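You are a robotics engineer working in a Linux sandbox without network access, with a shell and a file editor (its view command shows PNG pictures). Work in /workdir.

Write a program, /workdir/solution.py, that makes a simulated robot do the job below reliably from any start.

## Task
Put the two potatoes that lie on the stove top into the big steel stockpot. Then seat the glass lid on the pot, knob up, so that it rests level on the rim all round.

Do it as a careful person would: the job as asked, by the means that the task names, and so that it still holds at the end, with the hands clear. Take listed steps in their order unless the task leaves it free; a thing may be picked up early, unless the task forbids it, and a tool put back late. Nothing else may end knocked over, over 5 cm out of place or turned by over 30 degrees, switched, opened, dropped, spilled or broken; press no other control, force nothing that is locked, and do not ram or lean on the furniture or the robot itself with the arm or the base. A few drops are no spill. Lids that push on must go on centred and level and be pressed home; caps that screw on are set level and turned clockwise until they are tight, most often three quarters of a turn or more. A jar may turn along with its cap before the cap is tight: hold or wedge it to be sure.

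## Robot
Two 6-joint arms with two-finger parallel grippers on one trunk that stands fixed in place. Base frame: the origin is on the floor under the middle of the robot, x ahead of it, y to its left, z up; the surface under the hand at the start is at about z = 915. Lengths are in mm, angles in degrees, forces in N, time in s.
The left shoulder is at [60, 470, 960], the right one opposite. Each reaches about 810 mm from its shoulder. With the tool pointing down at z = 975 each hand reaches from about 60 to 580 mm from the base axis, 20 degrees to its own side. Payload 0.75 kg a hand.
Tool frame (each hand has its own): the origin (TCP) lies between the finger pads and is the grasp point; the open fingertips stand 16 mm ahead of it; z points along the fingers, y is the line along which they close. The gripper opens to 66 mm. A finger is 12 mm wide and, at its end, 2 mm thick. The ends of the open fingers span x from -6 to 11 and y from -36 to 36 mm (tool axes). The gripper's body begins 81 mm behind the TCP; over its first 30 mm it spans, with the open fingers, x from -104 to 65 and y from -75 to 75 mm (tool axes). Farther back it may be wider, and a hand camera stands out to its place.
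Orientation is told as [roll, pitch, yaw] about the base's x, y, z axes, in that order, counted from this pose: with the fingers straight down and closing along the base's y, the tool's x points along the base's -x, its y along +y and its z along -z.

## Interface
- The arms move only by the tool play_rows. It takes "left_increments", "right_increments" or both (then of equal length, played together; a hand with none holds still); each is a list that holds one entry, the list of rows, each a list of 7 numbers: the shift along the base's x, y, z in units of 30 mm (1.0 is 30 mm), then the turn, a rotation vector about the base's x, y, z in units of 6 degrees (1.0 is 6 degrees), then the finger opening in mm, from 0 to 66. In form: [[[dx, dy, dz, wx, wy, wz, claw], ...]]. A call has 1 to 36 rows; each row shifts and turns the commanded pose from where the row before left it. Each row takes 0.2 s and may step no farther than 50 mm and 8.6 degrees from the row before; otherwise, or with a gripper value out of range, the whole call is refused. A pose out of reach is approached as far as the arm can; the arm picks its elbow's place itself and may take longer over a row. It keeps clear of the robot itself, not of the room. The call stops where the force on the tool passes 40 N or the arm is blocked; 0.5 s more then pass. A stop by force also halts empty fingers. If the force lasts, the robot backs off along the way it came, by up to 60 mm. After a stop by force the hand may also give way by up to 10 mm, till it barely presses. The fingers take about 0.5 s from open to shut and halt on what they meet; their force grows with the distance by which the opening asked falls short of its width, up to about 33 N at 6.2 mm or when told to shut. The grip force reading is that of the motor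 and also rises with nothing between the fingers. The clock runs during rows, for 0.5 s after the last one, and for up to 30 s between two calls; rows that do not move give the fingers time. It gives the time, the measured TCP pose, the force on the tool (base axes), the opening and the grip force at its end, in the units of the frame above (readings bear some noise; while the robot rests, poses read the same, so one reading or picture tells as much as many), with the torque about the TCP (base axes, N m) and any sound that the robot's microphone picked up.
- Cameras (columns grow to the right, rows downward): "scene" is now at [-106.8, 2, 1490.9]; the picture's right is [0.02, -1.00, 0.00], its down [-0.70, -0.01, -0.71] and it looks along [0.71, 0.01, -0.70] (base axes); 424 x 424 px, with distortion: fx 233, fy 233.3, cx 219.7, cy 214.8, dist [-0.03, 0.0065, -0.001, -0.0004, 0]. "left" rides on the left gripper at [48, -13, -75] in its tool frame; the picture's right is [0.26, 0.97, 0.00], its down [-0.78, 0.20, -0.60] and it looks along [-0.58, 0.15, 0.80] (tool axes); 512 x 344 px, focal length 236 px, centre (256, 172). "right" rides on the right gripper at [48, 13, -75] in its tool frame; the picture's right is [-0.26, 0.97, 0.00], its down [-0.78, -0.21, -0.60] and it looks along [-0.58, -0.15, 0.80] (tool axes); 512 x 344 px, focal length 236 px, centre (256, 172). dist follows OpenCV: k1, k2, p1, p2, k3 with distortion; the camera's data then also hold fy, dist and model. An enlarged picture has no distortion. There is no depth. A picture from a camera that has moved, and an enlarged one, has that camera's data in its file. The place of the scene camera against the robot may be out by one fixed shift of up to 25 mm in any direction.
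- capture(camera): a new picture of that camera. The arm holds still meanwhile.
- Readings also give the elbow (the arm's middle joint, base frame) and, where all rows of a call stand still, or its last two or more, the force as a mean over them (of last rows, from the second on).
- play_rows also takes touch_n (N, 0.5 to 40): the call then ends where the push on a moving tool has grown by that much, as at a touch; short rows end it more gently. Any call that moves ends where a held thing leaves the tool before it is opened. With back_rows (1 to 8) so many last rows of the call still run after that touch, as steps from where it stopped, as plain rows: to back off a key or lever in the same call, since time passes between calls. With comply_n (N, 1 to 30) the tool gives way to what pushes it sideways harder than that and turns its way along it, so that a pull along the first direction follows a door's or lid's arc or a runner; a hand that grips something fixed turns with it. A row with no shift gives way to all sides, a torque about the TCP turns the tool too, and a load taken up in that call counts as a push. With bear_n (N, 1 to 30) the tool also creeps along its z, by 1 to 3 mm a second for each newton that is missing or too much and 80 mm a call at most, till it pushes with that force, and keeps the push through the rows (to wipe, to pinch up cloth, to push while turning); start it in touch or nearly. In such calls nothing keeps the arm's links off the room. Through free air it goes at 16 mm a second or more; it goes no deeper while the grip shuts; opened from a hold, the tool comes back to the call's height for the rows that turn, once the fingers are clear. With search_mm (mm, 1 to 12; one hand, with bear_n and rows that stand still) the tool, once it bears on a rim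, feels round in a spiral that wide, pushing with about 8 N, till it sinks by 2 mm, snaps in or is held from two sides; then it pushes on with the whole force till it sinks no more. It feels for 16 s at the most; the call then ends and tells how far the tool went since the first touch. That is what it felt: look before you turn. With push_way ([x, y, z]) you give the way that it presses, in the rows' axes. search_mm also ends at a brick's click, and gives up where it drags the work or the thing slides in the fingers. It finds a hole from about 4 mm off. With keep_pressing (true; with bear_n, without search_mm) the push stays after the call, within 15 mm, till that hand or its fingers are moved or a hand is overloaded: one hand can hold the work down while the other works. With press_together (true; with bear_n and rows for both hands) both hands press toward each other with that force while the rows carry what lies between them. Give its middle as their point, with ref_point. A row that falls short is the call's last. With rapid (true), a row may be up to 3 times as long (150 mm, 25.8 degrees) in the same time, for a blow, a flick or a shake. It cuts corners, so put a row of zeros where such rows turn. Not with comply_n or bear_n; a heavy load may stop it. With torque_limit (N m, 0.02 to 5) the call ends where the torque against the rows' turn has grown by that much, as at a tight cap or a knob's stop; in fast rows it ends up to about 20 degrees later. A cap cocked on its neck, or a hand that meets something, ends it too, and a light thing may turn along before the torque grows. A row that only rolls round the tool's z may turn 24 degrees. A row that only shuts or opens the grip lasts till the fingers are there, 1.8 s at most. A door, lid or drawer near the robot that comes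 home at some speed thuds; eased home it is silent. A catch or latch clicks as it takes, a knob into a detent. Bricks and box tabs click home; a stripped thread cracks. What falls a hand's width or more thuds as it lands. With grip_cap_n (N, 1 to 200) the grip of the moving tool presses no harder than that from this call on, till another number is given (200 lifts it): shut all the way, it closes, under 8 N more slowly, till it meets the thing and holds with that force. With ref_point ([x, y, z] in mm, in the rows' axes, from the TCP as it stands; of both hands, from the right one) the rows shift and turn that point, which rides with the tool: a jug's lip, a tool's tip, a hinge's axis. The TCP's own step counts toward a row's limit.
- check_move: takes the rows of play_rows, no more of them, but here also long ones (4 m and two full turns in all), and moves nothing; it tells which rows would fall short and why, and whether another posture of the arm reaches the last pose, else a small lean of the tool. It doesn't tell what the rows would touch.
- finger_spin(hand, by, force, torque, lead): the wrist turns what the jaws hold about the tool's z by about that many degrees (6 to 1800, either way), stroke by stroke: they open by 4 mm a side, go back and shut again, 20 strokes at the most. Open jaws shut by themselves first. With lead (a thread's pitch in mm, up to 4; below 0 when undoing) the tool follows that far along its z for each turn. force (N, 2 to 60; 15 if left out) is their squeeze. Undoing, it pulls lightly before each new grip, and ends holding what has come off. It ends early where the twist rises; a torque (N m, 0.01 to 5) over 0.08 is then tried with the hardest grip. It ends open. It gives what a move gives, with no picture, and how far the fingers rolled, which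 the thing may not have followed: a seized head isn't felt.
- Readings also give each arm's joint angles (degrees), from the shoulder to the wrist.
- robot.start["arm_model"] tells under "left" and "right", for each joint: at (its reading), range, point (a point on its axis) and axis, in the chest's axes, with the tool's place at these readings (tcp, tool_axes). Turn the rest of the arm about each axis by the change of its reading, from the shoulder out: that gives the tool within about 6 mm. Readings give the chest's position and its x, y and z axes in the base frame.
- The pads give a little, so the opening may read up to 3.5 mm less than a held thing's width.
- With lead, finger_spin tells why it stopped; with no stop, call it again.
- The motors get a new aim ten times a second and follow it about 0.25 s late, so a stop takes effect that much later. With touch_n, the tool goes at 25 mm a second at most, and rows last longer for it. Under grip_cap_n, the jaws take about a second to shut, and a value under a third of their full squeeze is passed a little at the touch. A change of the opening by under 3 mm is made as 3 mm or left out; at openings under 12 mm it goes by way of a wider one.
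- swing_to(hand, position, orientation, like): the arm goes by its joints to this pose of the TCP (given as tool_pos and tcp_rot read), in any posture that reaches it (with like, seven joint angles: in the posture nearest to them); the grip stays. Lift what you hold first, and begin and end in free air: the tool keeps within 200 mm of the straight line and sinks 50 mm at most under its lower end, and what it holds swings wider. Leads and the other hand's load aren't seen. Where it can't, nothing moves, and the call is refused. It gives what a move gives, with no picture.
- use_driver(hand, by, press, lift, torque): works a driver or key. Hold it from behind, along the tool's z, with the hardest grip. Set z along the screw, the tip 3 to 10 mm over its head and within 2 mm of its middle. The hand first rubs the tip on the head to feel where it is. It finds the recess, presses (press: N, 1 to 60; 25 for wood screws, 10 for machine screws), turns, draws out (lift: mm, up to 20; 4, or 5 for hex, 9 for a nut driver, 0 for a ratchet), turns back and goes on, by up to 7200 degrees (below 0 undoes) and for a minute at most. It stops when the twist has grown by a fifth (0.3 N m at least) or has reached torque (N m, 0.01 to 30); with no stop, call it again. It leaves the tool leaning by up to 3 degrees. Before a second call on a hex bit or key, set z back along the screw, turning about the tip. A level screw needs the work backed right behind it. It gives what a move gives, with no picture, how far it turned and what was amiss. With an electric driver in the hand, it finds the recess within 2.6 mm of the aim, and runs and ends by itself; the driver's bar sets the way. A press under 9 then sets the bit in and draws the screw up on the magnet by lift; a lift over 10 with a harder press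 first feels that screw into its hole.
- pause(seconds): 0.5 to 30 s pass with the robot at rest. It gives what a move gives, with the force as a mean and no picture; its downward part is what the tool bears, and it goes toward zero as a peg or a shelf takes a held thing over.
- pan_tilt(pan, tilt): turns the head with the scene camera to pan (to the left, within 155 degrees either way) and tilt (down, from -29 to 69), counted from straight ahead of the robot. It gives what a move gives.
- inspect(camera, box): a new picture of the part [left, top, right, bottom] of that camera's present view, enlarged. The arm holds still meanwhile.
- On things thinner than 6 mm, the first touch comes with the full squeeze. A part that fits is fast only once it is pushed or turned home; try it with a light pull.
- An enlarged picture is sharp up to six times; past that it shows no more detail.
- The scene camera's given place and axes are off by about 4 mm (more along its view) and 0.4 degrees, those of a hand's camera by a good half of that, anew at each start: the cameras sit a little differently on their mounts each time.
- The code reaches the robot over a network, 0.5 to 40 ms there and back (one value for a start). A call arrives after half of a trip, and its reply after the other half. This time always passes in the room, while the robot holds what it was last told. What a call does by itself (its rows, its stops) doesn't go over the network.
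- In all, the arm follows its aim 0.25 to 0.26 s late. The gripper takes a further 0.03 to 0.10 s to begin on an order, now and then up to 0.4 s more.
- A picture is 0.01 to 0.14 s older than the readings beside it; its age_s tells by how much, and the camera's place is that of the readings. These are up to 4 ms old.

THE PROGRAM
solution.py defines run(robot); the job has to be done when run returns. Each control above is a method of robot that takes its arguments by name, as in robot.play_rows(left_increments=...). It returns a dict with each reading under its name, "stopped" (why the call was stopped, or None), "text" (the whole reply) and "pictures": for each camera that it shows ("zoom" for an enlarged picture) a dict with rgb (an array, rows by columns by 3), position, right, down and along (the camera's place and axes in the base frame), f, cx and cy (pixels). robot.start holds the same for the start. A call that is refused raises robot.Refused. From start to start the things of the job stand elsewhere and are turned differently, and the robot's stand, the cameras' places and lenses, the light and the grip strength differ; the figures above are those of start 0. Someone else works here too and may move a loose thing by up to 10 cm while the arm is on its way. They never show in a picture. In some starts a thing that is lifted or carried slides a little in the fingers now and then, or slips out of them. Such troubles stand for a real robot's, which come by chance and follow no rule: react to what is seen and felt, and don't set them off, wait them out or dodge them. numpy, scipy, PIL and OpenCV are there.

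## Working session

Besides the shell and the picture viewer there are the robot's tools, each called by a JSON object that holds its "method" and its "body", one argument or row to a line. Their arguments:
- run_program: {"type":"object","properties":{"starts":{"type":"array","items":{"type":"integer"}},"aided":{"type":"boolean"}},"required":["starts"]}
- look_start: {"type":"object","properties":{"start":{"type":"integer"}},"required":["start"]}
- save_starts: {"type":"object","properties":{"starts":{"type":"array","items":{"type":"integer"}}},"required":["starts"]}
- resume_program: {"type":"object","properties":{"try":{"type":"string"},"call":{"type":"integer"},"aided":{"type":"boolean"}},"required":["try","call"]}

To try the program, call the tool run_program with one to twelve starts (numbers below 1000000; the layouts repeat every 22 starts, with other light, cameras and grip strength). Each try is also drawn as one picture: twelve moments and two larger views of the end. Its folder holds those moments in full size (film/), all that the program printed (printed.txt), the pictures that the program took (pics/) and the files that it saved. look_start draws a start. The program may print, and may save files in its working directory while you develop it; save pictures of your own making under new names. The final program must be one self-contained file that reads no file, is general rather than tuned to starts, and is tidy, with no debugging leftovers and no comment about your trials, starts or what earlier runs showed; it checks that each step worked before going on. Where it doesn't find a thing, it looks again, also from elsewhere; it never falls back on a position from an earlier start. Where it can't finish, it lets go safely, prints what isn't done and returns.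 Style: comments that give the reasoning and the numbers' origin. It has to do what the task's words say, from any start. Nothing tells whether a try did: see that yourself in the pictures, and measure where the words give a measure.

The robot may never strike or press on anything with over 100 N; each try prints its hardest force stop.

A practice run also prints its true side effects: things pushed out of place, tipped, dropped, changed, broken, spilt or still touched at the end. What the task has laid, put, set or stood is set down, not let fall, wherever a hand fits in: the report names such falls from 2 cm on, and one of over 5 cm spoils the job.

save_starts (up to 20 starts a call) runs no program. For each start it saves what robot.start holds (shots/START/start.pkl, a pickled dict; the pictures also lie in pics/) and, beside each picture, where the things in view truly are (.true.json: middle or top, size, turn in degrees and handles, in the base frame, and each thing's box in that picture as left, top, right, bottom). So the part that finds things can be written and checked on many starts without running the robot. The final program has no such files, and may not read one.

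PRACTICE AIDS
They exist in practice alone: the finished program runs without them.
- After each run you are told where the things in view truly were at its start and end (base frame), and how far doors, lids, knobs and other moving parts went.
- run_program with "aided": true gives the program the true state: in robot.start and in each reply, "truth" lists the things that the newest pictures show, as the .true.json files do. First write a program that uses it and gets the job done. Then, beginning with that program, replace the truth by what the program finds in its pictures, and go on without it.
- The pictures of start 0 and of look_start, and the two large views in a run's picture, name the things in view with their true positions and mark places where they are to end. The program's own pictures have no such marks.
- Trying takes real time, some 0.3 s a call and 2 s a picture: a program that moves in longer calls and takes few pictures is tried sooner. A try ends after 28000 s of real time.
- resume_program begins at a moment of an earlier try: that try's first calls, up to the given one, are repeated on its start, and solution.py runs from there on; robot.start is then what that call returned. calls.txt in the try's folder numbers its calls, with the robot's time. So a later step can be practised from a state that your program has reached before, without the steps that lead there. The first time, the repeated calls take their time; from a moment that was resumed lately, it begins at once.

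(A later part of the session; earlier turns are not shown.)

```bash
cd /workdir; cat src/e_task.py
```

```text
# ------------------------------------------------------------------- the job
SEATED = 3.0        # the lid is 8 mm wider than the opening all round, and is measured to 2 mm


class Unfinished(Exception):
    """The job can't be carried further."""


def nearest(things, point):
    return min(things, key=lambda thing: flat_distance(thing.centre, point), default=None)


def lookout(hand, point, short):
    """A pose so many mm short of the point, from where the hand camera sees it."""
    pose = np.r_[point - short * heading(azimuth(hand, point)), 0, 0, 0]
    pose[2] = CARRY_Z + 15
    while span_of(hand, pose) > REACH - 10:
        if pose[3] < 24:
            pose[3] += 2
        else:
            pose[:3] -= 5 * heading(azimuth(hand, pose))
    return pose


class Job:
    def __init__(self, robot):
        self.robot = robot
        self.arms = {hand: Arm(robot, hand) for hand in ("right", "left")}
        self.shift = np.zeros(3)    # what the head camera's given place is out by
        self.pot = None
        self.pot_marks = None       # the pot's outline below the rim, as the head sees it
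        self.inside = []            # potatoes in the pot
        self.outside = []           # potatoes on the stove
        self.way_back = None        # poses over and at the place of what is held
        self.to_do = ["put the potatoes into the pot", "seat the lid"]

    # Looking ------------------------------------------------------------------
    def head(self):
        return View(self.robot.start["pictures"]["scene"], self.shift)

    def zoom(self, point, half):
        """An enlarged head picture of so many mm round the point."""
        head = self.head()
        extent = np.array(head.rgb.shape[1::-1])
        size = extent * min(2 * half / head.grain(point) / extent[0], 1)
        corner = np.clip(head.project(point) - size / 2, 0, extent - size)
        box = [int(value) for value in (*corner, *(corner + size))]
        return View(self.robot.inspect(camera="scene", box=box)["pictures"]["zoom"], self.shift)

    def views(self):
        """Ever new views of the stove: by the head, then by the hands, which first look
        where the pot hides the stove from the head."""
        middle = np.array([500.0, -20.0, POTATO_Z])
        yield self.zoom(middle, 520)
        hidden = middle if self.pot is None else self.pot.centre + 170 * heading(0.0)
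        for hand, point in (("right", hidden), ("left", hidden), ("right", middle + [40, -300, 0]),
                            ("left", middle + [40, 280, 0]), ("right", middle - [130, 120, 0])):
            arm = self.arms[hand]
            arm.reach(lookout(hand, point, 130), 15, step=30)
            view = arm.look()
            arm.park()
            yield view
        yield self.zoom(middle, 700)

    def align(self, error):
        """Shift the head camera, and all that it has found, to agree with a hand."""
        shift = error * [1, 1, 0]
        self.shift += shift
        for thing in (self.pot, *self.inside, *self.outside):
            thing.centre = thing.centre + shift

    def move_pot(self, centre, yaw):
        """Take note of where the pot is; what is in it has gone along."""
        for potato in self.inside:
            potato.centre = potato.centre + centre - self.pot.centre
        self.pot = Pot(centre, yaw)

    def find_pot(self):
        for view in self.views():
            for guess in likely_places(view, ring(103.3, 0.0), RIM, 3):
                view = self.zoom(guess - 30 * UP, 180)
                pot, score = fit_pot(view, guess)
                if score < 0.45:
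                    continue
                # The pot's known height tells how much too high or low the camera is given.
                rise = (RIM - pot.centre[2]) * UP if self.pot is None else 0.0
                self.shift += rise
                view.eye += rise
                guess = view.on_level(view.project(pot.centre + rise), RIM)
                centre, _ = fit_level(view, pot_outline(view.eye - guess, pot.yaw), guess, 6)
                self.move_pot(centre, pot.yaw)
                self.pot_marks = snapped(view, body_outline(view.eye - centre, pot.yaw), centre)
                return
        raise Unfinished("the pot isn't to be seen")

    def follow_pot(self):
        """Note the pot's place anew, in case it has been pushed; its sides and handles show
        past the hand and the lid. False if they aren't found."""
        for within, least in ((15, 0.36), (120, 0.45)):
            view = self.zoom(self.pot.centre - 20 * UP, 165 + within)
            place, score = fit_level(view, self.pot_marks, self.pot.centre, within)
            if score > least:
                self.move_pot(place, self.pot.yaw)
                return True
        return False

    def find_potatoes(self):
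        """The potatoes that lie on the stove, each looked at closely if the head sees it."""
        places = stove_places(POTATO_Z, 6.0)
        places = places[np.linalg.norm((places - self.pot.centre)[:, :2], axis=1) > POT_R + 15]
        for view in self.views():
            self.outside = [potato for potato in potatoes_in(view, places[view.shows(places)], 0.5)
                            if not self.seen_through_rim(view, potato.centre)]
            if self.outside:
                return
        raise Unfinished("no other potato is to be seen")

    def seen_through_rim(self, view, point):
        return flat_distance(view.on_level(view.project(point), RIM), self.pot.centre) < POT_R - 10

    def look_into_pot(self):
        """The potatoes on the pot's floor, as the right hand sees them."""
        arm = self.arms["right"]
        arm.reach(lookout(arm.hand, self.pot.centre, 110), 8)
        floor = np.r_[self.pot.centre[:2], POT_FLOOR + POTATO[2]]
        return potatoes_in(arm.look(), disc(floor, POT_INNER_R - 15, 5.0), 0.45)

    def find_lid(self):
        """The middle of the lid's underside, on the pot or on the stove."""
        lid = fit_lid(self.zoom(self.pot.centre, 210), self.pot.centre, 100)
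        if lid is not None:
            return fit_level(self.zoom(lid, 150), lid_outline(self.head().eye - lid), lid, 6)[0]
        for view in self.views():
            for guess in likely_places(view, lid_outline(view.eye - [480, 100, TOP]), TOP, 4):
                lid = fit_lid(self.zoom(guess, 160), guess, 35)
                if lid is not None:
                    return lid
        raise Unfinished("the lid isn't to be seen")

    # The potatoes -------------------------------------------------------------
    def fill_pot(self):
        for _ in range(10):
            self.find_pot()
            self.find_potatoes()
            arm, potato = self.choose_potato()
            slipped = False
            try:
                load = self.take_potato(arm, potato)
                if load is not None:
                    self.lay_in_pot(arm, load)
            except Slipped:
                slipped = True
                arm.release()
            if arm is not self.arms["right"]:
                arm.park()
            if slipped or self.inside:
                self.count_potatoes(slipped)
            self.arms["right"].park()
            if len(self.inside) >= 2:
                return
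        raise Unfinished("a potato won't be carried")

    def count_potatoes(self, slipped):
        """Those that were let go in the pot stay counted if its wall now hides them. Their
        place is best known from where they were let go, unless they have rolled on."""
        seen = self.look_into_pot()[:len(self.inside) + slipped]
        if len(seen) > len(self.inside) or (len(seen) == len(self.inside) and any(
                flat_distance(nearest(self.inside, potato.centre).centre, potato.centre) > 32 for potato in seen)):
            self.inside = seen

    def choose_potato(self):
        for arm in self.arms.values():
            for potato in sorted(self.outside, key=lambda p: flat_distance(p.centre, SHOULDER[arm.hand])):
                if self.plan_pick(arm, potato, potato):
                    return arm, potato
        raise Unfinished("a potato lies where no hand gets at it")

    def plan_pick(self, arm, potato, seen):
        return plan_pick(arm.hand, seen, self.pot, [other for other in self.outside if other is not potato])

    def take_potato(self, arm, potato):
        """Pick the potato up. Gives its skin in tool axes, or None if it has to be sought anew."""
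        over, grasp = self.plan_pick(arm, potato, potato)
        arm.reach(over, 5)

        def sight(view, near, radius, least=0.5, close=True):
            return nearest(potatoes_in(view, disc(near.centre, radius, 5.0), least, close), near.centre)

        # Head and hand look at the same moment: their difference is then the head's
        # error, even if someone has pushed the potato meanwhile. For that, the head must
        # see all of it.
        by_head = sight(self.zoom(potato.centre, 130), potato, 30, least=0.8, close=False)
        if by_head is not None:
            potato.centre = by_head.centre
        seen = sight(arm.look(), potato, 45)
        if seen is None or flat_distance(seen.centre, potato.centre) > 50:
            return None
        if by_head is not None:
            self.align(seen.centre - potato.centre)
        plan = self.plan_pick(arm, potato, seen)
        if plan is None:
            return None
        over, grasp = plan
        arm.reach(over, 5)

        # The fingers open only 4 mm a side wider than the potato, so the aim is
        # corrected on the way down, and again with the fingertips just over it.
        shares = [0.5, 0.24, 0.0]
        for _ in range(6):
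            share = shares[0]
            arm.reach(grasp + share * (over - grasp), 2, step=15 if share else 8, tries=4)
            before, seen = seen, sight(arm.look(), seen, 20)
            if seen is None or flat_distance(seen.centre, before.centre) > 22:
                break
            error = seen.centre - before.centre
            if by_head is not None and share:
                self.align(error)
            grasp = shifted(arm.hand, grasp, error)
            over = shifted(arm.hand, over, error * [1, 1, 0])
            if share == 0.5 or (share and np.linalg.norm(error[:2]) < 3.5):
                shares.pop(0)
            elif not share:
                if arm.grip(44, 63):
                    self.way_back = over, grasp
                    middle = (seen.centre - arm.point) @ arm.axes * [1, 0, 1]   # the fingers centre it
                    load = middle + seen.skin() @ arm.axes
                    arm.reach(over, 6, step=15)
                    return load
                break
        arm.release()
        arm.reach(over, 10, step=15)
        return None

    def lay_in_pot(self, arm, load):
        """Lower the held potato to the pot's floor and let it go there."""
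        hand, nudge = arm.hand, np.zeros(3)
        for attempt in range(6):
            planned = self.pot.centre
            pot = Pot(planned + nudge, self.pot.yaw)
            plan = plan_drop(hand, load, pot, self.inside, first=not self.inside)
            if plan is None:
                break
            high, low = plan
            arm.reach(high, 2.5, step=18)
            if not self.follow_pot():
                arm.park()
                self.find_pot()
            if flat_distance(self.pot.centre, planned) > 5:
                continue

            # The way ends a little under the floor, so that the potato meets it.
            end = low - np.r_[(placed(hand, low, load)[:, 2].min() - POT_FLOOR + 12) * UP, 0, 0, 0]
            way = [low + share * (high - low) for share in (0.75, 0.5, 0.25, 0.0)]
            if not any(arm.lower(pose, within=12) for pose in way):
                arm.lower(end)
            held = placed(hand, arm.pose, load)
            # The arm reads its height some 8 mm amiss; a last resort allows for a short roll.
            laid = held[:, 2].min() - POT_FLOOR < (14 if attempt < 4 else 24)
            if laid:
                arm.release()
                self.inside.append(Potato.lying(held))
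            else:
                nudge += self.obstacle(arm, load, pot)
            for pose in (*way[::-1], high):
                if pose[2] > arm.point[2] + 10:
                    arm.reach(pose, 5, step=14, tries=2)
            if laid:
                return
        self.put_back(arm)

    def obstacle(self, arm, load, pot):
        """The hand is held up in the pot. If it is by the rim, how far the pot seems to
        be out of its place; else the potato in it is noted to lie under the held one."""
        held = placed(arm.hand, arm.pose, load)
        if self.inside and held[:, 2].min() < POT_FLOOR + 2 * POTATO[2] + 8:
            under = nearest(self.inside, held.mean(axis=0))
            under.centre = under.centre + 0.5 * (held.mean(axis=0) - under.centre) * [1, 1, 0]
            return np.zeros(3)
        points = np.vstack([arm_points(arm.hand, arm.pose), held])
        touch = points[np.argmin(pot_gap(points, pot, True))]
        return 10 * unit((pot.centre - touch) * [1, 1, 0])

    def put_back(self, arm):
        """Set what the hand holds down where it came from."""
        over, place = self.way_back
        arm.reach(over, 8)
        arm.reach(place + np.r_[15 * UP, 0, 0, 0], 4, step=15)
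        arm.lower(place - np.r_[8 * UP, 0, 0, 0])
        arm.release()
        arm.reach(backed_off(arm.hand, place, 60), 8, step=12)

    # The lid ------------------------------------------------------------------
    def seat_lid(self):
        for _ in range(8):
            lid = self.find_lid()
            if lid[2] == TOP or not self.follow_pot():
                self.find_pot()
            if lid[2] == RIM and flat_distance(lid, self.pot.centre) <= SEATED:
                return
            plans = {hand: plan_lid(hand, lid, self.pot) for hand in self.arms}
            hand = min((hand for hand in plans if plans[hand]), key=plans.get, default=None)
            if hand is None:
                raise Unfinished("the lid lies where no hand gets at it")
            arm, lean = self.arms[hand], plans[hand][1]
            try:
                if self.take_lid(arm, lid, lean):
                    self.set_lid(arm, lean, lid[2])
            except Slipped:
                arm.release()
            arm.park()
        raise Unfinished("the lid won't stay in the middle of the rim")

    def take_lid(self, arm, lid, lean):
        """Grip the knob. False if the lid has to be sought anew."""
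        knob = lid + KNOB_UP * UP

        def pose(back):
            return backed_off(arm.hand, np.r_[knob, lean, 0, 0], back + 2)

        above = pose(KNOB_AHEAD)
        above[2] = max(above[2], CARRY_Z)
        arm.reach(above, 15, step=28)
        for back, within in ((KNOB_AHEAD, 45), (40, 16), (0, 10), (0, 6)):
            arm.reach(pose(back), 2, step=12, tries=4)
            if back == KNOB_AHEAD:
                lid, score = fit_level(self.zoom(lid, 160), LID_EDGE, lid, 10)
                if score < 0.3:
                    break
            seen, score = fit_knob(arm.look(), knob, within)
            if score < 0.55:
                break
            knob = seen
            if back == 0 and (within == 6 or np.linalg.norm(pose(0)[:3] - arm.point) < 3):
                if arm.grip(33, 46):
                    self.align(knob - lid)
                    return True
                arm.release()
                break
        arm.reach(pose(KNOB_AHEAD), 8, step=14)
        return False

    def set_lid(self, arm, lean, level):
        """Carry the gripped lid from that level to the pot, as far as this hand reaches."""
        hand, pose = arm.hand, np.r_[arm.point, lean, 0, 0]
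        over_lid = pose[2] - level
        rest, error = RIM + over_lid, np.zeros(3)      # where the TCP is when the lid rests
        self.way_back = np.r_[pose[:2], rest + LID_LIFT, pose[3:]], pose.copy()
        if level == TOP:
            # Its edge may lie under a handle, so it is drawn away before it is raised.
            pose[2] += 20
            arm.reach(pose, 6, step=10)
            away = unit((pose[:3] - self.pot.centre) * [1, 1, 0])
            while pot_gap(np.r_[pose[:2], HANDLE_Z], self.pot, False) < LID_R + 20:
                pose[:3] += 5 * away
            arm.reach(pose, 6, step=10)
            self.way_back[0][:2] = pose[:2]

        for attempt in range(7):
            goal = lid_goal(hand, lean, self.pot)
            short = flat_distance(goal, self.pot.centre)
            if short > STABLE:
                return self.hand_on(arm, lean, over_lid)
            if flat_distance(goal + error, arm.point) > 15:
                for point in (arm.point, goal + error):
                    arm.reach(np.r_[point[:2], rest + LID_LIFT, lean, 0, 0], 8, step=15, tries=10)
            pose[:2] = (goal + error)[:2]
            planned = self.pot.centre
            if not self.follow_pot():
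                arm.reach(self.way_back[0], 8, step=15)
                self.find_pot()
            if flat_distance(self.pot.centre, planned) > 2:
                continue

            # Resting on the rim, the lid is level and at a known height, so that one
            # picture tells its place, however it may have slid in the fingers.
            pose[2] = rest + 9
            arm.reach(pose, 3 if short else 1.5, step=8)
            if not arm.lower(pose - np.r_[18 * UP, 0, 0, 0], step=6):
                rest -= 8
                continue
            rest = arm.point[2]
            view = self.zoom(goal, 165)
            lid, score = fit_level(view, band_outline(view.eye - goal), goal, 35)
            if score > 0.3:
                miss, off = flat_distance(lid, goal), flat_distance(lid, self.pot.centre)
                if off < STABLE + 4 and (miss < (12 if short else 2) or attempt >= 4):
                    arm.release()
                    arm.reach(backed_off(hand, np.r_[arm.point, lean, 0, 0], 70), 8, step=10, tries=3)
                    return
                error = (arm.point - lid) * [1, 1, 0]
            pose[:3] = arm.point + 9 * UP
            arm.move(pose, 8)
        self.hand_on(arm, lean, over_lid)

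    def hand_on(self, arm, lean, over_lid):
        """Set the lid down on the stove, where the other hand can take it to the pot."""
        other = next(hand for hand in self.arms if hand != arm.hand)

        def suits(place):
            plan = plan_lid(other, place, self.pot)
            way = grip_poses(place, lean, (0, RIM + LID_LIFT - TOP))
            return plan is not None and plan[0] < STABLE and strain(arm.hand, way).max() <= 0

        spot = free_spot(arm.point, LID_R, self.pot, suits)
        if spot is not None:
            place = np.r_[spot + over_lid * UP, lean, 0, 0]
            over = np.r_[spot[:2], RIM + LID_LIFT + over_lid, lean, 0, 0]
            arm.reach(np.r_[arm.point[:2], over[2:]], 8, step=15)
            self.way_back = over, place
        self.put_back(arm)

    # The whole ----------------------------------------------------------------
    def do(self):
        for arm in self.arms.values():
            arm.swing_aside()
        for step in (self.fill_pot, self.seat_lid):
            step()
            self.to_do.pop(0)

    def let_go(self):
        for arm in self.arms.values():
            try:
                if arm.held is not None:
                    self.put_back(arm)
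            except Slipped:
                arm.release()
            arm.park()


def run(robot):
    job = Job(robot)
    try:
        job.do()
    except (Unfinished, robot.Refused) as reason:
        print(f"Not done: {' and '.join(job.to_do)} ({reason}).")
        job.let_go()
```

```bash
cd /workdir; cat dev/build.sh; cat dev/logtail.py; cat dev/sum.py; dev/build.sh dev; python -c "import solution"
```

```text
#!/bin/bash
# build.sh [dev]  -> solution.py
cd /workdir; cat src/a_geometry.py src/b_vision.py src/c_plan.py src/d_motion.py src/e_task.py > solution.py
[ "$1" = dev ] && cat dev/logtail.py >> solution.py
[ -n "$2" ] && cat $2 >> solution.py
python -c "exec(open('solution.py').read())" && wc -l solution.py


# ===== dev logging =====
import pickle as _pk, sys as _sys, functools as _ft
_T=[]; _DEP=[0]
def _fmt(x):
    if isinstance(x,float): return '%.2f'%x
    if isinstance(x,(list,tuple)): return '('+', '.join(_fmt(y) for y in x[:6])+')'
    if isinstance(x,Potato): return 'Potato(%s %.0f %.2f)'%(x.centre,x.yaw,x.score)
    if isinstance(x,Pot): return 'Pot(%s %.0f)'%(x.centre,x.yaw)
    if isinstance(x,Arm): return x.hand
    if isinstance(x,np.ndarray): return str(x) if x.size<8 else '..'
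    if isinstance(x,(View,Job)): return ''
    return str(x)
def _note(s): _T.append('%4d %6.1f '%(len(_LOG.items),_LOG.last['time'])+' '*_DEP[0]+s)
def _wrap(owner,name,args=False,enter=False):
    f=owner[name] if isinstance(owner,dict) else getattr(owner,name)
    @_ft.wraps(f)
    def g(*a,**k):
        if enter: _note('> '+name+' '+(_fmt(a) if args else '')); _DEP[0]+=1
        try: r=f(*a,**k)
        except Slipped: _note('SLIPPED in '+name); raise
        finally: _DEP[0]-=enter
        if name in('reach','lower'): _note('%s %s %s -> %s off %s op %s'%(name,a[0].hand[0],a[1],r,a[0].point-a[1][:3],a[0].opening))
        elif name=='grip': _note('grip %s %s'%(r,a[0].opening))
        elif not enter or r is not None: _note('%s %s= %s'%(name,_fmt(a) if args and not enter else '',_fmt(r)))
        return r
    if isinstance(owner,dict): owner[name]=g
    else: setattr(owner,name,g)
for _n in('fit_level','fit_pot','fit_lid','fit_knob','potatoes_in','plan_pick','plan_drop','plan_lid','free_spot'): _wrap(globals(),_n)
for _n in('reach','lower','grip','release'): _wrap(Arm,_n)
for _n in('find_pot','follow_pot','find_potatoes','find_lid','take_potato','lay_in_pot','put_back','take_lid','set_lid','hand_on','count_potatoes','obstacle','let_go'):
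    if hasattr(Job,_n): _wrap(Job,_n,True,True)
_wrap(Job,'align',True)
class _Log:
    def __init__(s,r): s._r=r; s.start=r.start; s.Refused=r.Refused; s.items=[]; s.last=r.start; s.seen={}; s._pics(r.start,'start',{})
    def _pics(s,r,tag,kw):
        for k,p in (r.get('pictures') or {}).items():
            q={a:b for a,b in p.items() if a!='rgb'}; q['png']=cv2.imencode('.png',p['rgb'][:,:,::-1])[1].tobytes()
            s.items.append(dict(kind='pic',tag=tag,cam=kw.get('camera',k),zoom=k=='zoom',pic=q,truth=r.get('truth'),read={a:b for a,b in s.last.items() if a not in('pictures','text','truth','arm_model')}))
            if r.get('truth') and tag!='start':
                st=' '.join('%s%s%s'%({'potato':'P','stockpot':'POT','stockpot lid':'LID'}[t['name']],[int(c) for c in t['centre']],'t%d'%t['tilt'] if t['name']!='potato' and t['tilt'] else '') for t in sorted(r['truth'],key=lambda t:(t['name'],t.get('size',[]))) if t['name'] in('potato','stockpot','stockpot lid'))
                if any(w not in s.seen.get('t','') for w in st.split('] ')): _note('    TRUTH '+st); s.seen['t']=st
    def __getattr__(s,name):
        f=getattr(s._r,name)
        def g(**kw):
            fr=_sys._getframe(1)
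            while fr.f_code.co_name in('zoom','look','g','play','move','reach','<genexpr>','<listcomp>') and fr.f_back: fr=fr.f_back
            tag=fr.f_code.co_name
            r=f(**kw)
            if 'left_tool_pos' in r:
                s.last=r; s.items.append(dict(kind=name,tag=tag,kw=kw,read={a:b for a,b in r.items() if a not in('pictures','text','truth')}))
                if r['stopped']: _note('[stopped] '+r['stopped'][:70 if 'passed its limit' not in r['stopped'] else 30])
                if 'sound' in r['text']: _note('[SOUND] %s'%[l for l in r['text'].split('\n') if 'sound' in l])
            s._pics(r,tag,kw); return r
        return g
_run=run
def run(robot):
    global _LOG
    np.set_printoptions(precision=1,suppress=True,linewidth=200)
    _LOG=_Log(robot)
    try: _run(_LOG)
    finally: _pk.dump(_LOG.items,open('log.pkl','wb')); open('trace.txt','w').write('\n'.join(_T)+'\n')
import sys,re,os,numpy as np
for d in sys.argv[1:]:
    if not os.path.exists(d+'/trace.txt'): print(d,'no trace'); continue
    t=open(d+'/trace.txt').read(); L=t.split('\n')
    c=lambda s:t.count(s)
    ev=[f'{n}x{c(s)}' for n,s in(('obst','> obstacle'),('nopot','take_potato = None'),('nolid','take_lid = False'),('SLIP','SLIPPED in take_potato'),('SLIP2','SLIPPED in lay_in'),('SLIPL','SLIPPED in set_lid'),('sound','[SOUND]'),('stop','[stopped]'),('potlost','follow_pot = False'),('handon','> hand_on'),('putback','> put_back'),('letgo','> let_go')) if c(s)]
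    T=[l for l in L if 'TRUTH' in l]; s=''
    if T:
        P=[l for l in T if l.count('P[')==2 and 'POT' in l][-1]
        v=[np.array(eval(x)) for x in re.findall(r'\[[^\]]*\]',P)]
        s='P rel %s %s'%(v[0]-np.r_[v[2][:2],0],v[1]-np.r_[v[2][:2],0])
    print(d[5:],'takes',c('> take_potato'),c('> take_lid'),'sets',len([l for l in L[t[:t.find('> set_lid')].count('\n'):] if ' lower ' in l]),' '.join(ev),s,open(d+'/printed.txt').read().strip()[:200])
1395 solution.py
```

{"method": "run_program", "body": {
  "starts": [1010,2003,2005,2007,2008,2011,2013,2017,2019,2020,2022,2023],
  "aided": true
}}

```text
start 1010: the program ran to its end; ended at 148 s after 127 calls; force stops 0; side effects: none; picture: runs/016_start1010/film.png
truly, at the start (base frame, mm): potato middle [547.0, -339.0, 936.0], turned 149.0 degrees; stockpot middle [367.0, -80.0, 978.0], turned 90.0 degrees; potato middle [345.0, -346.0, 939.0], turned 3.0 degrees; stockpot lid middle [393.0, 219.0, 940.0], turned 164.0 degrees; cooktop light button middle [537.0, -303.0, 1432.0], slid to -0.0 (shut 0.0, open 3.0); vent fan button middle [537.0, -365.0, 1432.0], slid to -0.0 (shut 0.0, open 3.0); microwave start button middle [537.0, -303.0, 1497.0], slid to -0.0 (shut 0.0, open 3.0); microwave stop button middle [537.0, -365.0, 1497.0], slid to -0.0 (shut 0.0, open 3.0); utensil unit top drawer middle [500.0, 529.0, 805.0], slid to 0.0 (shut 0.0, open 400.0); microwave timer dial middle [530.0, -334.0, 1577.0], turned to 0.0 degrees (shut 0.0, open 240.0)
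truly, at the end (base frame, mm): stockpot middle [367.0, -80.0, 978.0], turned 90.0 degrees; stockpot lid middle [366.0, -80.0, 1065.0], turned 140.0 degrees; oven mitt middle [480.0, -515.0, 943.0]; vent fan button middle [537.0, -365.0, 1432.0], slid to -0.0 (shut 0.0, open 3.0); cooktop light button middle [537.0, -303.0, 1432.0], slid to -0.0 (shut 0.0, open 3.0); microwave stop button middle [537.0, -365.0, 1497.0], slid to -0.0 (shut 0.0, open 3.0); microwave start button middle [537.0, -303.0, 1497.0], slid to -0.0 (shut 0.0, open 3.0)
truly, parts that move: cooktop light button slides from 0 (shut) to 3 (open) mm: -0 at the start, -0 to -0 on the way, -0 at the end; vent fan button slides from 0 (shut) to 3 (open) mm: -0 at the start, -0 to -0 on the way, -0 at the end; microwave start button slides from 0 (shut) to 3 (open) mm: -0 at the start, -0 to -0 on the way, -0 at the end; microwave stop button slides from 0 (shut) to 3 (open) mm: -0 at the start, -0 to -0 on the way, -0 at the end; utensil unit top drawer slides from 0 (shut) to 400 (open) mm: 0 at the start, 0 to 0 on the way, 0 at the end; microwave timer dial turns from 0 (shut) to 240 (open) degrees: 0 at the start, 0 to 0 on the way, 0 at the end; oven knob turns from 0 (shut) to 300 (open) degrees: 0 at the start, 0 to 0 on the way, 0 at the end; back right burner knob turns from 0 (shut) to 270 (open) degrees: 0 at the start, 0 to 0 on the way, 0 at the end

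start 2003: the program ran to its end; ended at 192 s after 172 calls; force stops 4, the hardest at 40 N; side effects: none; picture: runs/016_start2003/film.png
truly, at the start (base frame, mm): potato middle [590.0, -261.0, 936.0], turned -98.0 degrees; stockpot middle [593.0, -43.0, 978.0], turned -1.0 degrees; potato middle [377.0, -157.0, 939.0], turned -151.0 degrees; stockpot lid middle [458.0, 262.0, 940.0], turned 153.0 degrees; oven mitt middle [530.0, -465.0, 943.0]; vent fan button middle [587.0, -315.0, 1432.0], slid to -0.0 (shut 0.0, open 3.0); utensil unit top drawer middle [550.0, 579.0, 805.0], slid to 0.0 (shut 0.0, open 400.0)
truly, at the end (base frame, mm): stockpot middle [594.0, -42.0, 978.0], turned -1.0 degrees; stockpot lid middle [595.0, -41.0, 1065.0], turned 131.0 degrees; oven mitt middle [530.0, -465.0, 943.0]; vent fan button middle [587.0, -315.0, 1432.0], slid to -0.0 (shut 0.0, open 3.0); cooktop light button middle [587.0, -253.0, 1432.0], slid to -0.0 (shut 0.0, open 3.0)
truly, parts that move: vent fan button slides from 0 (shut) to 3 (open) mm: -0 at the start, -0 to -0 on the way, -0 at the end; utensil unit top drawer slides from 0 (shut) to 400 (open) mm: 0 at the start, 0 to 0 on the way, 0 at the end; cooktop light button slides from 0 (shut) to 3 (open) mm: -0 at the start, -0 to -0 on the way, -0 at the end; oven door turns from 0 (shut) to 88 (open) degrees: -0 at the start, -0 to -0 on the way, -0 at the end; oven knob turns from 0 (shut) to 300 (open) degrees: 0 at the start, 0 to 0 on the way, 0 at the end; back right burner knob turns from 0 (shut) to 270 (open) degrees: 0 at the start, 0 to 0 on the way, 0 at the end; back left burner knob turns from 0 (shut) to 270 (open) degrees: 0 at the start, 0 to 0 on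 the way, 0 at the end; front right burner knob turns from 0 (shut) to 270 (open) degrees: 0 at the start, 0 to 0 on the way, 0 at the end

start 2005: the program ran to its end; ended at 183 s after 175 calls; force stops 3, the hardest at 40 N; side effects: none; picture: runs/016_start2005/film.png
truly, at the start (base frame, mm): potato middle [412.0, -304.0, 936.0], turned -103.0 degrees; stockpot middle [594.0, -50.0, 978.0], turned 176.0 degrees; potato middle [305.0, -229.0, 939.0], turned -120.0 degrees; stockpot lid middle [524.0, 208.0, 940.0], turned -172.0 degrees; oven mitt middle [480.0, -515.0, 943.0]; vent fan button middle [537.0, -365.0, 1432.0], slid to -0.0 (shut 0.0, open 3.0); cooktop light button middle [537.0, -303.0, 1432.0], slid to -0.0 (shut 0.0, open 3.0); utensil unit top drawer middle [500.0, 529.0, 805.0], slid to 0.0 (shut 0.0, open 400.0)
truly, at the end (base frame, mm): stockpot middle [594.0, -49.0, 978.0], turned 176.0 degrees; stockpot lid middle [596.0, -49.0, 1065.0], turned 169.0 degrees; oven mitt middle [480.0, -515.0, 943.0]; vent fan button middle [537.0, -365.0, 1432.0], slid to -0.0 (shut 0.0, open 3.0); cooktop light button middle [537.0, -303.0, 1432.0], slid to -0.0 (shut 0.0, open 3.0)
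truly, parts that move: vent fan button slides from 0 (shut) to 3 (open) mm: -0 at the start, -0 to -0 on the way, -0 at the end; cooktop light button slides from 0 (shut) to 3 (open) mm: -0 at the start, -0 to -0 on the way, -0 at the end; utensil unit top drawer slides from 0 (shut) to 400 (open) mm: 0 at the start, 0 to 0 on the way, 0 at the end; oven door turns from 0 (shut) to 88 (open) degrees: -0 at the start, -0 to -0 on the way, -0 at the end; oven knob turns from 0 (shut) to 300 (open) degrees: 0 at the start, 0 to 0 on the way, 0 at the end; back left burner knob turns from 0 (shut) to 270 (open) degrees: 0 at the start, 0 to 0 on the way, 0 at the end; back right burner knob turns from 0 (shut) to 270 (open) degrees: 0 at the start, 0 to 0 on the way, 0 at the end; microwave turntable turns from 0 (shut) to 360 (open) degrees: 0 at the start, 0 to 0 on the way, 0 at the end

start 2007: the program ran to its end; ended at 167 s after 143 calls; force stops 6, the hardest at 40 N; side effects: none; picture: runs/016_start2007/film.png
truly, at the start (base frame, mm): potato middle [485.0, -324.0, 936.0], turned -88.0 degrees; stockpot middle [491.0, -122.0, 978.0], turned 1.0 degrees; potato middle [331.0, -353.0, 939.0], turned 116.0 degrees; stockpot lid middle [400.0, 210.0, 940.0], turned 76.0 degrees; cooktop light button middle [537.0, -303.0, 1432.0], slid to -0.0 (shut 0.0, open 3.0); vent fan button middle [537.0, -365.0, 1432.0], slid to -0.0 (shut 0.0, open 3.0); oven mitt middle [480.0, -515.0, 943.0]; utensil unit top drawer middle [500.0, 529.0, 805.0], slid to 0.0 (shut 0.0, open 400.0)
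truly, at the end (base frame, mm): stockpot middle [491.0, -122.0, 978.0], turned 1.0 degrees; stockpot lid middle [491.0, -123.0, 1065.0], turned 52.0 degrees; oven mitt middle [480.0, -515.0, 943.0]; vent fan button middle [537.0, -365.0, 1432.0], slid to -0.0 (shut 0.0, open 3.0); cooktop light button middle [537.0, -303.0, 1432.0], slid to -0.0 (shut 0.0, open 3.0)
truly, parts that move: cooktop light button slides from 0 (shut) to 3 (open) mm: -0 at the start, -0 to -0 on the way, -0 at the end; vent fan button slides from 0 (shut) to 3 (open) mm: -0 at the start, -0 to -0 on the way, -0 at the end; utensil unit top drawer slides from 0 (shut) to 400 (open) mm: 0 at the start, 0 to 0 on the way, 0 at the end; oven knob turns from 0 (shut) to 300 (open) degrees: 0 at the start, 0 to 0 on the way, 0 at the end; back right burner knob turns from 0 (shut) to 270 (open) degrees: 0 at the start, 0 to 0 on the way, 0 at the end; front right burner knob turns from 0 (shut) to 270 (open) degrees: 0 at the start, 0 to 0 on the way, 0 at the end; back left burner knob turns from 0 (shut) to 270 (open) degrees: 0 at the start, 0 to 0 on the way, 0 at the end; microwave turntable turns from 0 (shut) to 360 (open) degrees: 0 at the start, 0 to 0 on the way, 0 at the end

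start 2008: the program ran to its end; ended at 215 s after 204 calls; force stops 9, the hardest at 40 N; side effects: none; picture: runs/016_start2008/film.png
truly, at the start (base frame, mm): potato middle [660.0, -302.0, 936.0], turned 47.0 degrees; stockpot middle [569.0, -30.0, 978.0], turned 90.0 degrees; potato middle [485.0, -268.0, 939.0], turned 150.0 degrees; stockpot lid middle [570.0, 266.0, 940.0], turned 104.0 degrees; oven mitt middle [630.0, -465.0, 943.0]
truly, at the end (base frame, mm): stockpot middle [570.0, -29.0, 978.0], turned 90.0 degrees; stockpot lid middle [571.0, -30.0, 1065.0], turned 77.0 degrees; oven mitt middle [630.0, -465.0, 943.0]
truly, parts that move: vent fan button slides from 0 (shut) to 3 (open) mm: -0 at the start, -0 to -0 on the way, -0 at the end; cooktop light button slides from 0 (shut) to 3 (open) mm: -0 at the start, -0 to -0 on the way, -0 at the end; microwave stop button slides from 0 (shut) to 3 (open) mm: -0 at the start, -0 to -0 on the way, -0 at the end; microwave start button slides from 0 (shut) to 3 (open) mm: -0 at the start, -0 to -0 on the way, -0 at the end; oven knob turns from 0 (shut) to 300 (open) degrees: 0 at the start, 0 to 0 on the way, 0 at the end; back left burner knob turns from 0 (shut) to 270 (open) degrees: 0 at the start, 0 to 0 on the way, 0 at the end; back right burner knob turns from 0 (shut) to 270 (open) degrees: 0 at the start, 0 to 0 on the way, 0 at the end; oven door turns from 0 (shut) to 88 (open) degrees: -0 at the start, -0 to -0 on the way, -0 at the end

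start 2011: the program ran to its end; ended at 162 s after 135 calls; force stops 0; side effects: none; picture: runs/016_start2011/film.png
truly, at the start (base frame, mm): potato middle [477.0, -351.0, 936.0], turned 114.0 degrees; stockpot middle [465.0, -73.0, 978.0], turned -179.0 degrees; potato middle [328.0, -283.0, 939.0], turned -166.0 degrees; stockpot lid middle [412.0, 224.0, 940.0], turned 171.0 degrees; cooktop light button middle [537.0, -303.0, 1432.0], slid to -0.0 (shut 0.0, open 3.0); vent fan button middle [537.0, -365.0, 1432.0], slid to -0.0 (shut 0.0, open 3.0); microwave start button middle [537.0, -303.0, 1497.0], slid to -0.0 (shut 0.0, open 3.0); microwave stop button middle [537.0, -365.0, 1497.0], slid to -0.0 (shut 0.0, open 3.0); utensil unit top drawer middle [500.0, 529.0, 805.0], slid to 0.0 (shut 0.0, open 400.0)
truly, at the end (base frame, mm): stockpot middle [465.0, -73.0, 978.0], turned -179.0 degrees; stockpot lid middle [463.0, -72.0, 1065.0], turned 151.0 degrees; oven mitt middle [480.0, -515.0, 943.0]; vent fan button middle [537.0, -365.0, 1432.0], slid to -0.0 (shut 0.0, open 3.0); cooktop light button middle [537.0, -303.0, 1432.0], slid to -0.0 (shut 0.0, open 3.0); microwave stop button middle [537.0, -365.0, 1497.0], slid to -0.0 (shut 0.0, open 3.0); microwave start button middle [537.0, -303.0, 1497.0], slid to -0.0 (shut 0.0, open 3.0)
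truly, parts that move: cooktop light button slides from 0 (shut) to 3 (open) mm: -0 at the start, -0 to -0 on the way, -0 at the end; vent fan button slides from 0 (shut) to 3 (open) mm: -0 at the start, -0 to -0 on the way, -0 at the end; microwave start button slides from 0 (shut) to 3 (open) mm: -0 at the start, -0 to -0 on the way, -0 at the end; microwave stop button slides from 0 (shut) to 3 (open) mm: -0 at the start, -0 to -0 on the way, -0 at the end; utensil unit top drawer slides from 0 (shut) to 400 (open) mm: 0 at the start, 0 to 0 on the way, 0 at the end; oven door turns from 0 (shut) to 88 (open) degrees: -0 at the start, -0 to -0 on the way, -0 at the end; oven knob turns from 0 (shut) to 300 (open) degrees: 0 at the start, 0 to 0 on the way, 0 at the end; back right burner knob turns from 0 (shut) to 270 (open) degrees: 0 at the start, 0 to 0 on the way, 0 at the end

start 2013: the program ran to its end; ended at 234 s after 231 calls; force stops 0; side effects: none; picture: runs/016_start2013/film.png
truly, at the start (base frame, mm): potato middle [545.0, -308.0, 936.0], turned 162.0 degrees; stockpot middle [500.0, -37.0, 978.0], turned 90.0 degrees; potato middle [418.0, -244.0, 939.0], turned -25.0 degrees; stockpot lid middle [480.0, 203.0, 940.0], turned 0.0 degrees; oven mitt middle [530.0, -515.0, 943.0]; utensil unit top drawer middle [550.0, 529.0, 805.0], slid to 0.0 (shut 0.0, open 400.0)
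truly, at the end (base frame, mm): stockpot middle [500.0, -37.0, 978.0], turned 90.0 degrees; stockpot lid middle [498.0, -36.0, 1065.0], turned -19.0 degrees; oven mitt middle [530.0, -515.0, 943.0]
truly, parts that move: utensil unit top drawer slides from 0 (shut) to 400 (open) mm: 0 at the start, 0 to 0 on the way, 0 at the end; oven door turns from 0 (shut) to 88 (open) degrees: -0 at the start, -0 to -0 on the way, -0 at the end; oven knob turns from 0 (shut) to 300 (open) degrees: 0 at the start, 0 to 0 on the way, 0 at the end; back left burner knob turns from 0 (shut) to 270 (open) degrees: 0 at the start, 0 to 0 on the way, 0 at the end; microwave door turns from 0 (shut) to 88 (open) degrees: 0 at the start, 0 to 0 on the way, 0 at the end; back right burner knob turns from 0 (shut) to 270 (open) degrees: 0 at the start, 0 to 0 on the way, 0 at the end; front right burner knob turns from 0 (shut) to 270 (open) degrees: 0 at the start, 0 to 0 on the way, 0 at the end; front left burner knob turns from 0 (shut) to 270 (open) degrees: 0 at the start, 0 to 0 on the way, 0 at the end

start 2017: the program ran to its end; ended at 170 s after 161 calls; force stops 0; side effects: none; picture: runs/016_start2017/film.png
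truly, at the start (base frame, mm): potato middle [619.0, -228.0, 936.0], turned -2.0 degrees; stockpot middle [447.0, -29.0, 978.0], turned 159.0 degrees; potato middle [423.0, -272.0, 939.0], turned 59.0 degrees; stockpot lid middle [525.0, 279.0, 940.0], turned 93.0 degrees; oven mitt middle [480.0, -465.0, 943.0]; vent fan button middle [537.0, -315.0, 1432.0], slid to -0.0 (shut 0.0, open 3.0); utensil unit top drawer middle [500.0, 579.0, 805.0], slid to 0.0 (shut 0.0, open 400.0); cooktop light button middle [537.0, -253.0, 1432.0], slid to -0.0 (shut 0.0, open 3.0); microwave stop button middle [537.0, -315.0, 1497.0], slid to -0.0 (shut 0.0, open 3.0)
truly, at the end (base frame, mm): stockpot middle [447.0, -28.0, 978.0], turned 159.0 degrees; stockpot lid middle [448.0, -29.0, 1065.0], turned 64.0 degrees; oven mitt middle [480.0, -465.0, 943.0]; vent fan button middle [537.0, -315.0, 1432.0], slid to -0.0 (shut 0.0, open 3.0); cooktop light button middle [537.0, -253.0, 1432.0], slid to -0.0 (shut 0.0, open 3.0); microwave stop button middle [537.0, -315.0, 1497.0], slid to -0.0 (shut 0.0, open 3.0)
truly, parts that move: vent fan button slides from 0 (shut) to 3 (open) mm: -0 at the start, -0 to -0 on the way, -0 at the end; utensil unit top drawer slides from 0 (shut) to 400 (open) mm: 0 at the start, 0 to 0 on the way, 0 at the end; cooktop light button slides from 0 (shut) to 3 (open) mm: -0 at the start, -0 to -0 on the way, -0 at the end; microwave stop button slides from 0 (shut) to 3 (open) mm: -0 at the start, -0 to -0 on the way, -0 at the end; microwave start button slides from 0 (shut) to 3 (open) mm: -0 at the start, -0 to -0 on the way, -0 at the end; front right burner knob turns from 0 (shut) to 270 (open) degrees: 0 at the start, 0 to 0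 on the way, 0 at the end; back right burner knob turns from 0 (shut) to 270 (open) degrees: 0 at the start, 0 to 0 on the way, 0 at the end; oven knob turns from 0 (shut) to 300 (open) degrees: 0 at the start, 0 to 0 on the way, 0 at the end

start 2019: the program ran to its end; ended at 142 s after 128 calls; force stops 0; side effects: none; picture: runs/016_start2019/film.png
truly, at the start (base frame, mm): potato middle [427.0, -257.0, 936.0], turned -118.0 degrees; stockpot middle [391.0, -10.0, 978.0], turned 176.0 degrees; potato middle [311.0, -265.0, 939.0], turned -102.0 degrees; stockpot lid middle [454.0, 243.0, 940.0], turned 3.0 degrees; oven mitt middle [480.0, -465.0, 943.0]; vent fan button middle [537.0, -315.0, 1432.0], slid to -0.0 (shut 0.0, open 3.0); utensil unit top drawer middle [500.0, 579.0, 805.0], slid to 0.0 (shut 0.0, open 400.0); cooktop light button middle [537.0, -253.0, 1432.0], slid to -0.0 (shut 0.0, open 3.0); microwave stop button middle [537.0, -315.0, 1497.0], slid to -0.0 (shut 0.0, open 3.0)
truly, at the end (base frame, mm): stockpot middle [391.0, -10.0, 978.0], turned 176.0 degrees; stockpot lid middle [391.0, -10.0, 1065.0], turned -18.0 degrees; oven mitt middle [480.0, -465.0, 943.0]; vent fan button middle [537.0, -315.0, 1432.0], slid to -0.0 (shut 0.0, open 3.0); cooktop light button middle [537.0, -253.0, 1432.0], slid to -0.0 (shut 0.0, open 3.0); microwave stop button middle [537.0, -315.0, 1497.0], slid to -0.0 (shut 0.0, open 3.0)
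truly, parts that move: vent fan button slides from 0 (shut) to 3 (open) mm: -0 at the start, -0 to -0 on the way, -0 at the end; utensil unit top drawer slides from 0 (shut) to 400 (open) mm: 0 at the start, 0 to 0 on the way, 0 at the end; cooktop light button slides from 0 (shut) to 3 (open) mm: -0 at the start, -0 to -0 on the way, -0 at the end; microwave stop button slides from 0 (shut) to 3 (open) mm: -0 at the start, -0 to -0 on the way, -0 at the end; oven door turns from 0 (shut) to 88 (open) degrees: -0 at the start, -0 to -0 on the way, -0 at the end; oven knob turns from 0 (shut) to 300 (open) degrees: 0 at the start, 0 to 0 on the way, 0 at the end; back right burner knob turns from 0 (shut) to 270 (open) degrees: 0 at the start, 0 to 0 on the way, 0 at the end; microwave start button slides from 0 (shut) to 3 (open) mm: -0 at the start, -0 to -0 on the way, -0 at the end

start 2020: the program ran to its end; ended at 135 s after 116 calls; force stops 0; side effects: none; picture: runs/016_start2020/film.png
truly, at the start (base frame, mm): potato middle [581.0, -278.0, 936.0], turned -2.0 degrees; stockpot middle [438.0, -46.0, 978.0], turned 7.0 degrees; potato middle [399.0, -325.0, 939.0], turned -94.0 degrees; stockpot lid middle [479.0, 223.0, 940.0], turned -78.0 degrees; oven mitt middle [480.0, -515.0, 943.0]; vent fan button middle [537.0, -365.0, 1432.0], slid to -0.0 (shut 0.0, open 3.0); cooktop light button middle [537.0, -303.0, 1432.0], slid to -0.0 (shut 0.0, open 3.0); utensil unit top drawer middle [500.0, 529.0, 805.0], slid to 0.0 (shut 0.0, open 400.0); microwave stop button middle [537.0, -365.0, 1497.0], slid to -0.0 (shut 0.0, open 3.0); microwave start button middle [537.0, -303.0, 1497.0], slid to -0.0 (shut 0.0, open 3.0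)
truly, at the end (base frame, mm): stockpot middle [438.0, -46.0, 978.0], turned 7.0 degrees; stockpot lid middle [437.0, -45.0, 1065.0], turned -101.0 degrees; oven mitt middle [480.0, -515.0, 943.0]; vent fan button middle [537.0, -365.0, 1432.0], slid to -0.0 (shut 0.0, open 3.0); cooktop light button middle [537.0, -303.0, 1432.0], slid to -0.0 (shut 0.0, open 3.0); microwave stop button middle [537.0, -365.0, 1497.0], slid to -0.0 (shut 0.0, open 3.0); microwave start button middle [537.0, -303.0, 1497.0], slid to -0.0 (shut 0.0, open 3.0); utensil unit top drawer middle [500.0, 529.0, 805.0], slid to 0.0 (shut 0.0, open 400.0)
truly, parts that move: vent fan button slides from 0 (shut) to 3 (open) mm: -0 at the start, -0 to -0 on the way, -0 at the end; cooktop light button slides from 0 (shut) to 3 (open) mm: -0 at the start, -0 to -0 on the way, -0 at the end; utensil unit top drawer slides from 0 (shut) to 400 (open) mm: 0 at the start, 0 to 0 on the way, 0 at the end; microwave stop button slides from 0 (shut) to 3 (open) mm: -0 at the start, -0 to -0 on the way, -0 at the end; microwave start button slides from 0 (shut) to 3 (open) mm: -0 at the start, -0 to -0 on the way, -0 at the end; front right burner knob turns from 0 (shut) to 270 (open) degrees: 0 at the start, 0 to 0 on the way, 0 at the end; back right burner knob turns from 0 (shut) to 270 (open) degrees: 0 at the start, 0 to 0 on the way, 0 at the end; oven knob turns from 0 (shut) to 300 (open) degrees: 0 at the start, 0 to 0 on the way, 0 at the end

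start 2022: the program ran to its end; ended at 137 s after 120 calls; force stops 0; side effects: none; picture: runs/016_start2022/film.png
truly, at the start (base frame, mm): potato middle [547.0, -339.0, 936.0], turned 149.0 degrees; stockpot middle [367.0, -80.0, 978.0], turned 90.0 degrees; potato middle [345.0, -346.0, 939.0], turned 3.0 degrees; stockpot lid middle [393.0, 219.0, 940.0], turned 164.0 degrees; cooktop light button middle [537.0, -303.0, 1432.0], slid to -0.0 (shut 0.0, open 3.0); vent fan button middle [537.0, -365.0, 1432.0], slid to -0.0 (shut 0.0, open 3.0); microwave start button middle [537.0, -303.0, 1497.0], slid to -0.0 (shut 0.0, open 3.0); microwave stop button middle [537.0, -365.0, 1497.0], slid to -0.0 (shut 0.0, open 3.0); oven mitt middle [480.0, -515.0, 943.0]; utensil unit top drawer middle [500.0, 529.0, 805.0], slid to 0.0 (shut 0.0, open 400.0)
truly, at the end (base frame, mm): stockpot middle [367.0, -80.0, 978.0], turned 90.0 degrees; stockpot lid middle [367.0, -79.0, 1065.0], turned 141.0 degrees; oven mitt middle [480.0, -515.0, 943.0]; vent fan button middle [537.0, -365.0, 1432.0], slid to -0.0 (shut 0.0, open 3.0); cooktop light button middle [537.0, -303.0, 1432.0], slid to -0.0 (shut 0.0, open 3.0); microwave stop button middle [537.0, -365.0, 1497.0], slid to -0.0 (shut 0.0, open 3.0); microwave start button middle [537.0, -303.0, 1497.0], slid to -0.0 (shut 0.0, open 3.0)
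truly, parts that move: cooktop light button slides from 0 (shut) to 3 (open) mm: -0 at the start, -0 to -0 on the way, -0 at the end; vent fan button slides from 0 (shut) to 3 (open) mm: -0 at the start, -0 to -0 on the way, -0 at the end; microwave start button slides from 0 (shut) to 3 (open) mm: -0 at the start, -0 to -0 on the way, -0 at the end; microwave stop button slides from 0 (shut) to 3 (open) mm: -0 at the start, -0 to -0 on the way, -0 at the end; utensil unit top drawer slides from 0 (shut) to 400 (open) mm: 0 at the start, 0 to 0 on the way, 0 at the end; front right burner knob turns from 0 (shut) to 270 (open) degrees: 0 at the start, 0 to 0 on the way, 0 at the end; oven knob turns from 0 (shut) to 300 (open) degrees: 0 at the start, 0 to 0 on the way, 0 at the end; back right burner knob turns from 0 (shut) to 270 (open) degrees: 0 at the start, 0 to 0 on the way, 0 at the end

start 2023: the program ran to its end; ended at 149 s after 126 calls; force stops 0; side effects: none; picture: runs/016_start2023/film.png
truly, at the start (base frame, mm): potato middle [573.0, -104.0, 936.0], turned 85.0 degrees; stockpot middle [416.0, -30.0, 978.0], turned 90.0 degrees; potato middle [464.0, -266.0, 939.0], turned 132.0 degrees; stockpot lid middle [397.0, 242.0, 940.0], turned -178.0 degrees; oven mitt middle [530.0, -465.0, 943.0]; vent fan button middle [587.0, -315.0, 1432.0], slid to -0.0 (shut 0.0, open 3.0); utensil unit top drawer middle [550.0, 579.0, 805.0], slid to 0.0 (shut 0.0, open 400.0)
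truly, at the end (base frame, mm): stockpot middle [416.0, -30.0, 978.0], turned 90.0 degrees; stockpot lid middle [415.0, -30.0, 1065.0], turned 161.0 degrees; oven mitt middle [530.0, -465.0, 943.0]; vent fan button middle [587.0, -315.0, 1432.0], slid to -0.0 (shut 0.0, open 3.0)
truly, parts that move: vent fan button slides from 0 (shut) to 3 (open) mm: -0 at the start, -0 to -0 on the way, -0 at the end; utensil unit top drawer slides from 0 (shut) to 400 (open) mm: 0 at the start, 0 to 0 on the way, 0 at the end; cooktop light button slides from 0 (shut) to 3 (open) mm: -0 at the start, -0 to -0 on the way, -0 at the end; front right burner knob turns from 0 (shut) to 270 (open) degrees: 0 at the start, 0 to 0 on the way, 0 at the end; back right burner knob turns from 0 (shut) to 270 (open) degrees: 0 at the start, 0 to 0 on the way, 0 at the end; microwave stop button slides from 0 (shut) to 3 (open) mm: -0 at the start, -0 to -0 on the way, -0 at the end; microwave start button slides from 0 (shut) to 3 (open) mm: -0 at the start, -0 to -0 on the way, -0 at the end; oven knob turns from 0 (shut) to 300 (open) degrees: 0 at the start, 0 to 0 on the way, 0 at the end
```

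```bash
cd /workdir; python dev/sum.py runs/016*; grep -h "SLIP" runs/01[2-6]*/trace.txt | head; for d in runs/016*; do echo $d; grep "grip True" $d/trace.txt | awk '{printf "%s ", $NF}'; echo; done
```

```text
016_start1010 takes 2 2 sets 2 nolidx1 P rel [ 60  -6 944] [ -2  42 941] 
016_start2003 takes 2 2 sets 2 stopx4 P rel [ 67  14 944] [ 19  61 941] 
016_start2005 takes 2 2 sets 4 stopx3 P rel [ 62  13 944] [ 23  59 941] 
016_start2007 takes 2 2 sets 2 stopx6 P rel [ 61 -22 951] [  6  51 941] 
016_start2008 takes 2 3 sets 2 SLIPLx1 stopx10 P rel [ 29  63 944] [ 65   0 941] 
016_start2011 takes 2 2 sets 2  P rel [ 59  -8 945] [ 11  54 941] 
016_start2013 takes 2 3 sets 7  P rel [  4  58 944] [ 56   7 941] 
016_start2017 takes 2 1 sets 5  P rel [ 57   6 944] [  4  57 941] 
016_start2019 takes 2 2 sets 1 nolidx1 P rel [ 56   9 944] [-13  54 944] 
016_start2020 takes 2 1 sets 2  P rel [ 57  -1 944] [  4  58 941] 
016_start2022 takes 2 1 sets 2  P rel [ 60  -6 944] [ -3  43 941] 
016_start2023 takes 2 1 sets 2  P rel [ 61  -5 945] [  3  35 941] 
 129  134.0  SLIPPED in reach
 129  134.0  SLIPPED in set_lid
runs/016_start1010
52.0 54.5 39.2 
runs/016_start2003
52.1 54.9 40.1 41.0 
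runs/016_start2005
51.0 55.2 37.9 38.4 
runs/016_start2007
50.0 54.8 40.0 40.7 
runs/016_start2008
51.1 55.1 39.6 40.0 41.1 
runs/016_start2011
51.9 54.8 40.6 40.9 
runs/016_start2013
53.2 54.2 39.9 39.9 40.6 
runs/016_start2017
49.4 54.1 40.9 
runs/016_start2019
52.1 55.0 38.9 
runs/016_start2020
52.1 54.3 40.7 
runs/016_start2022
51.9 54.2 41.3 
runs/016_start2023
51.5 53.6 38.5 
```

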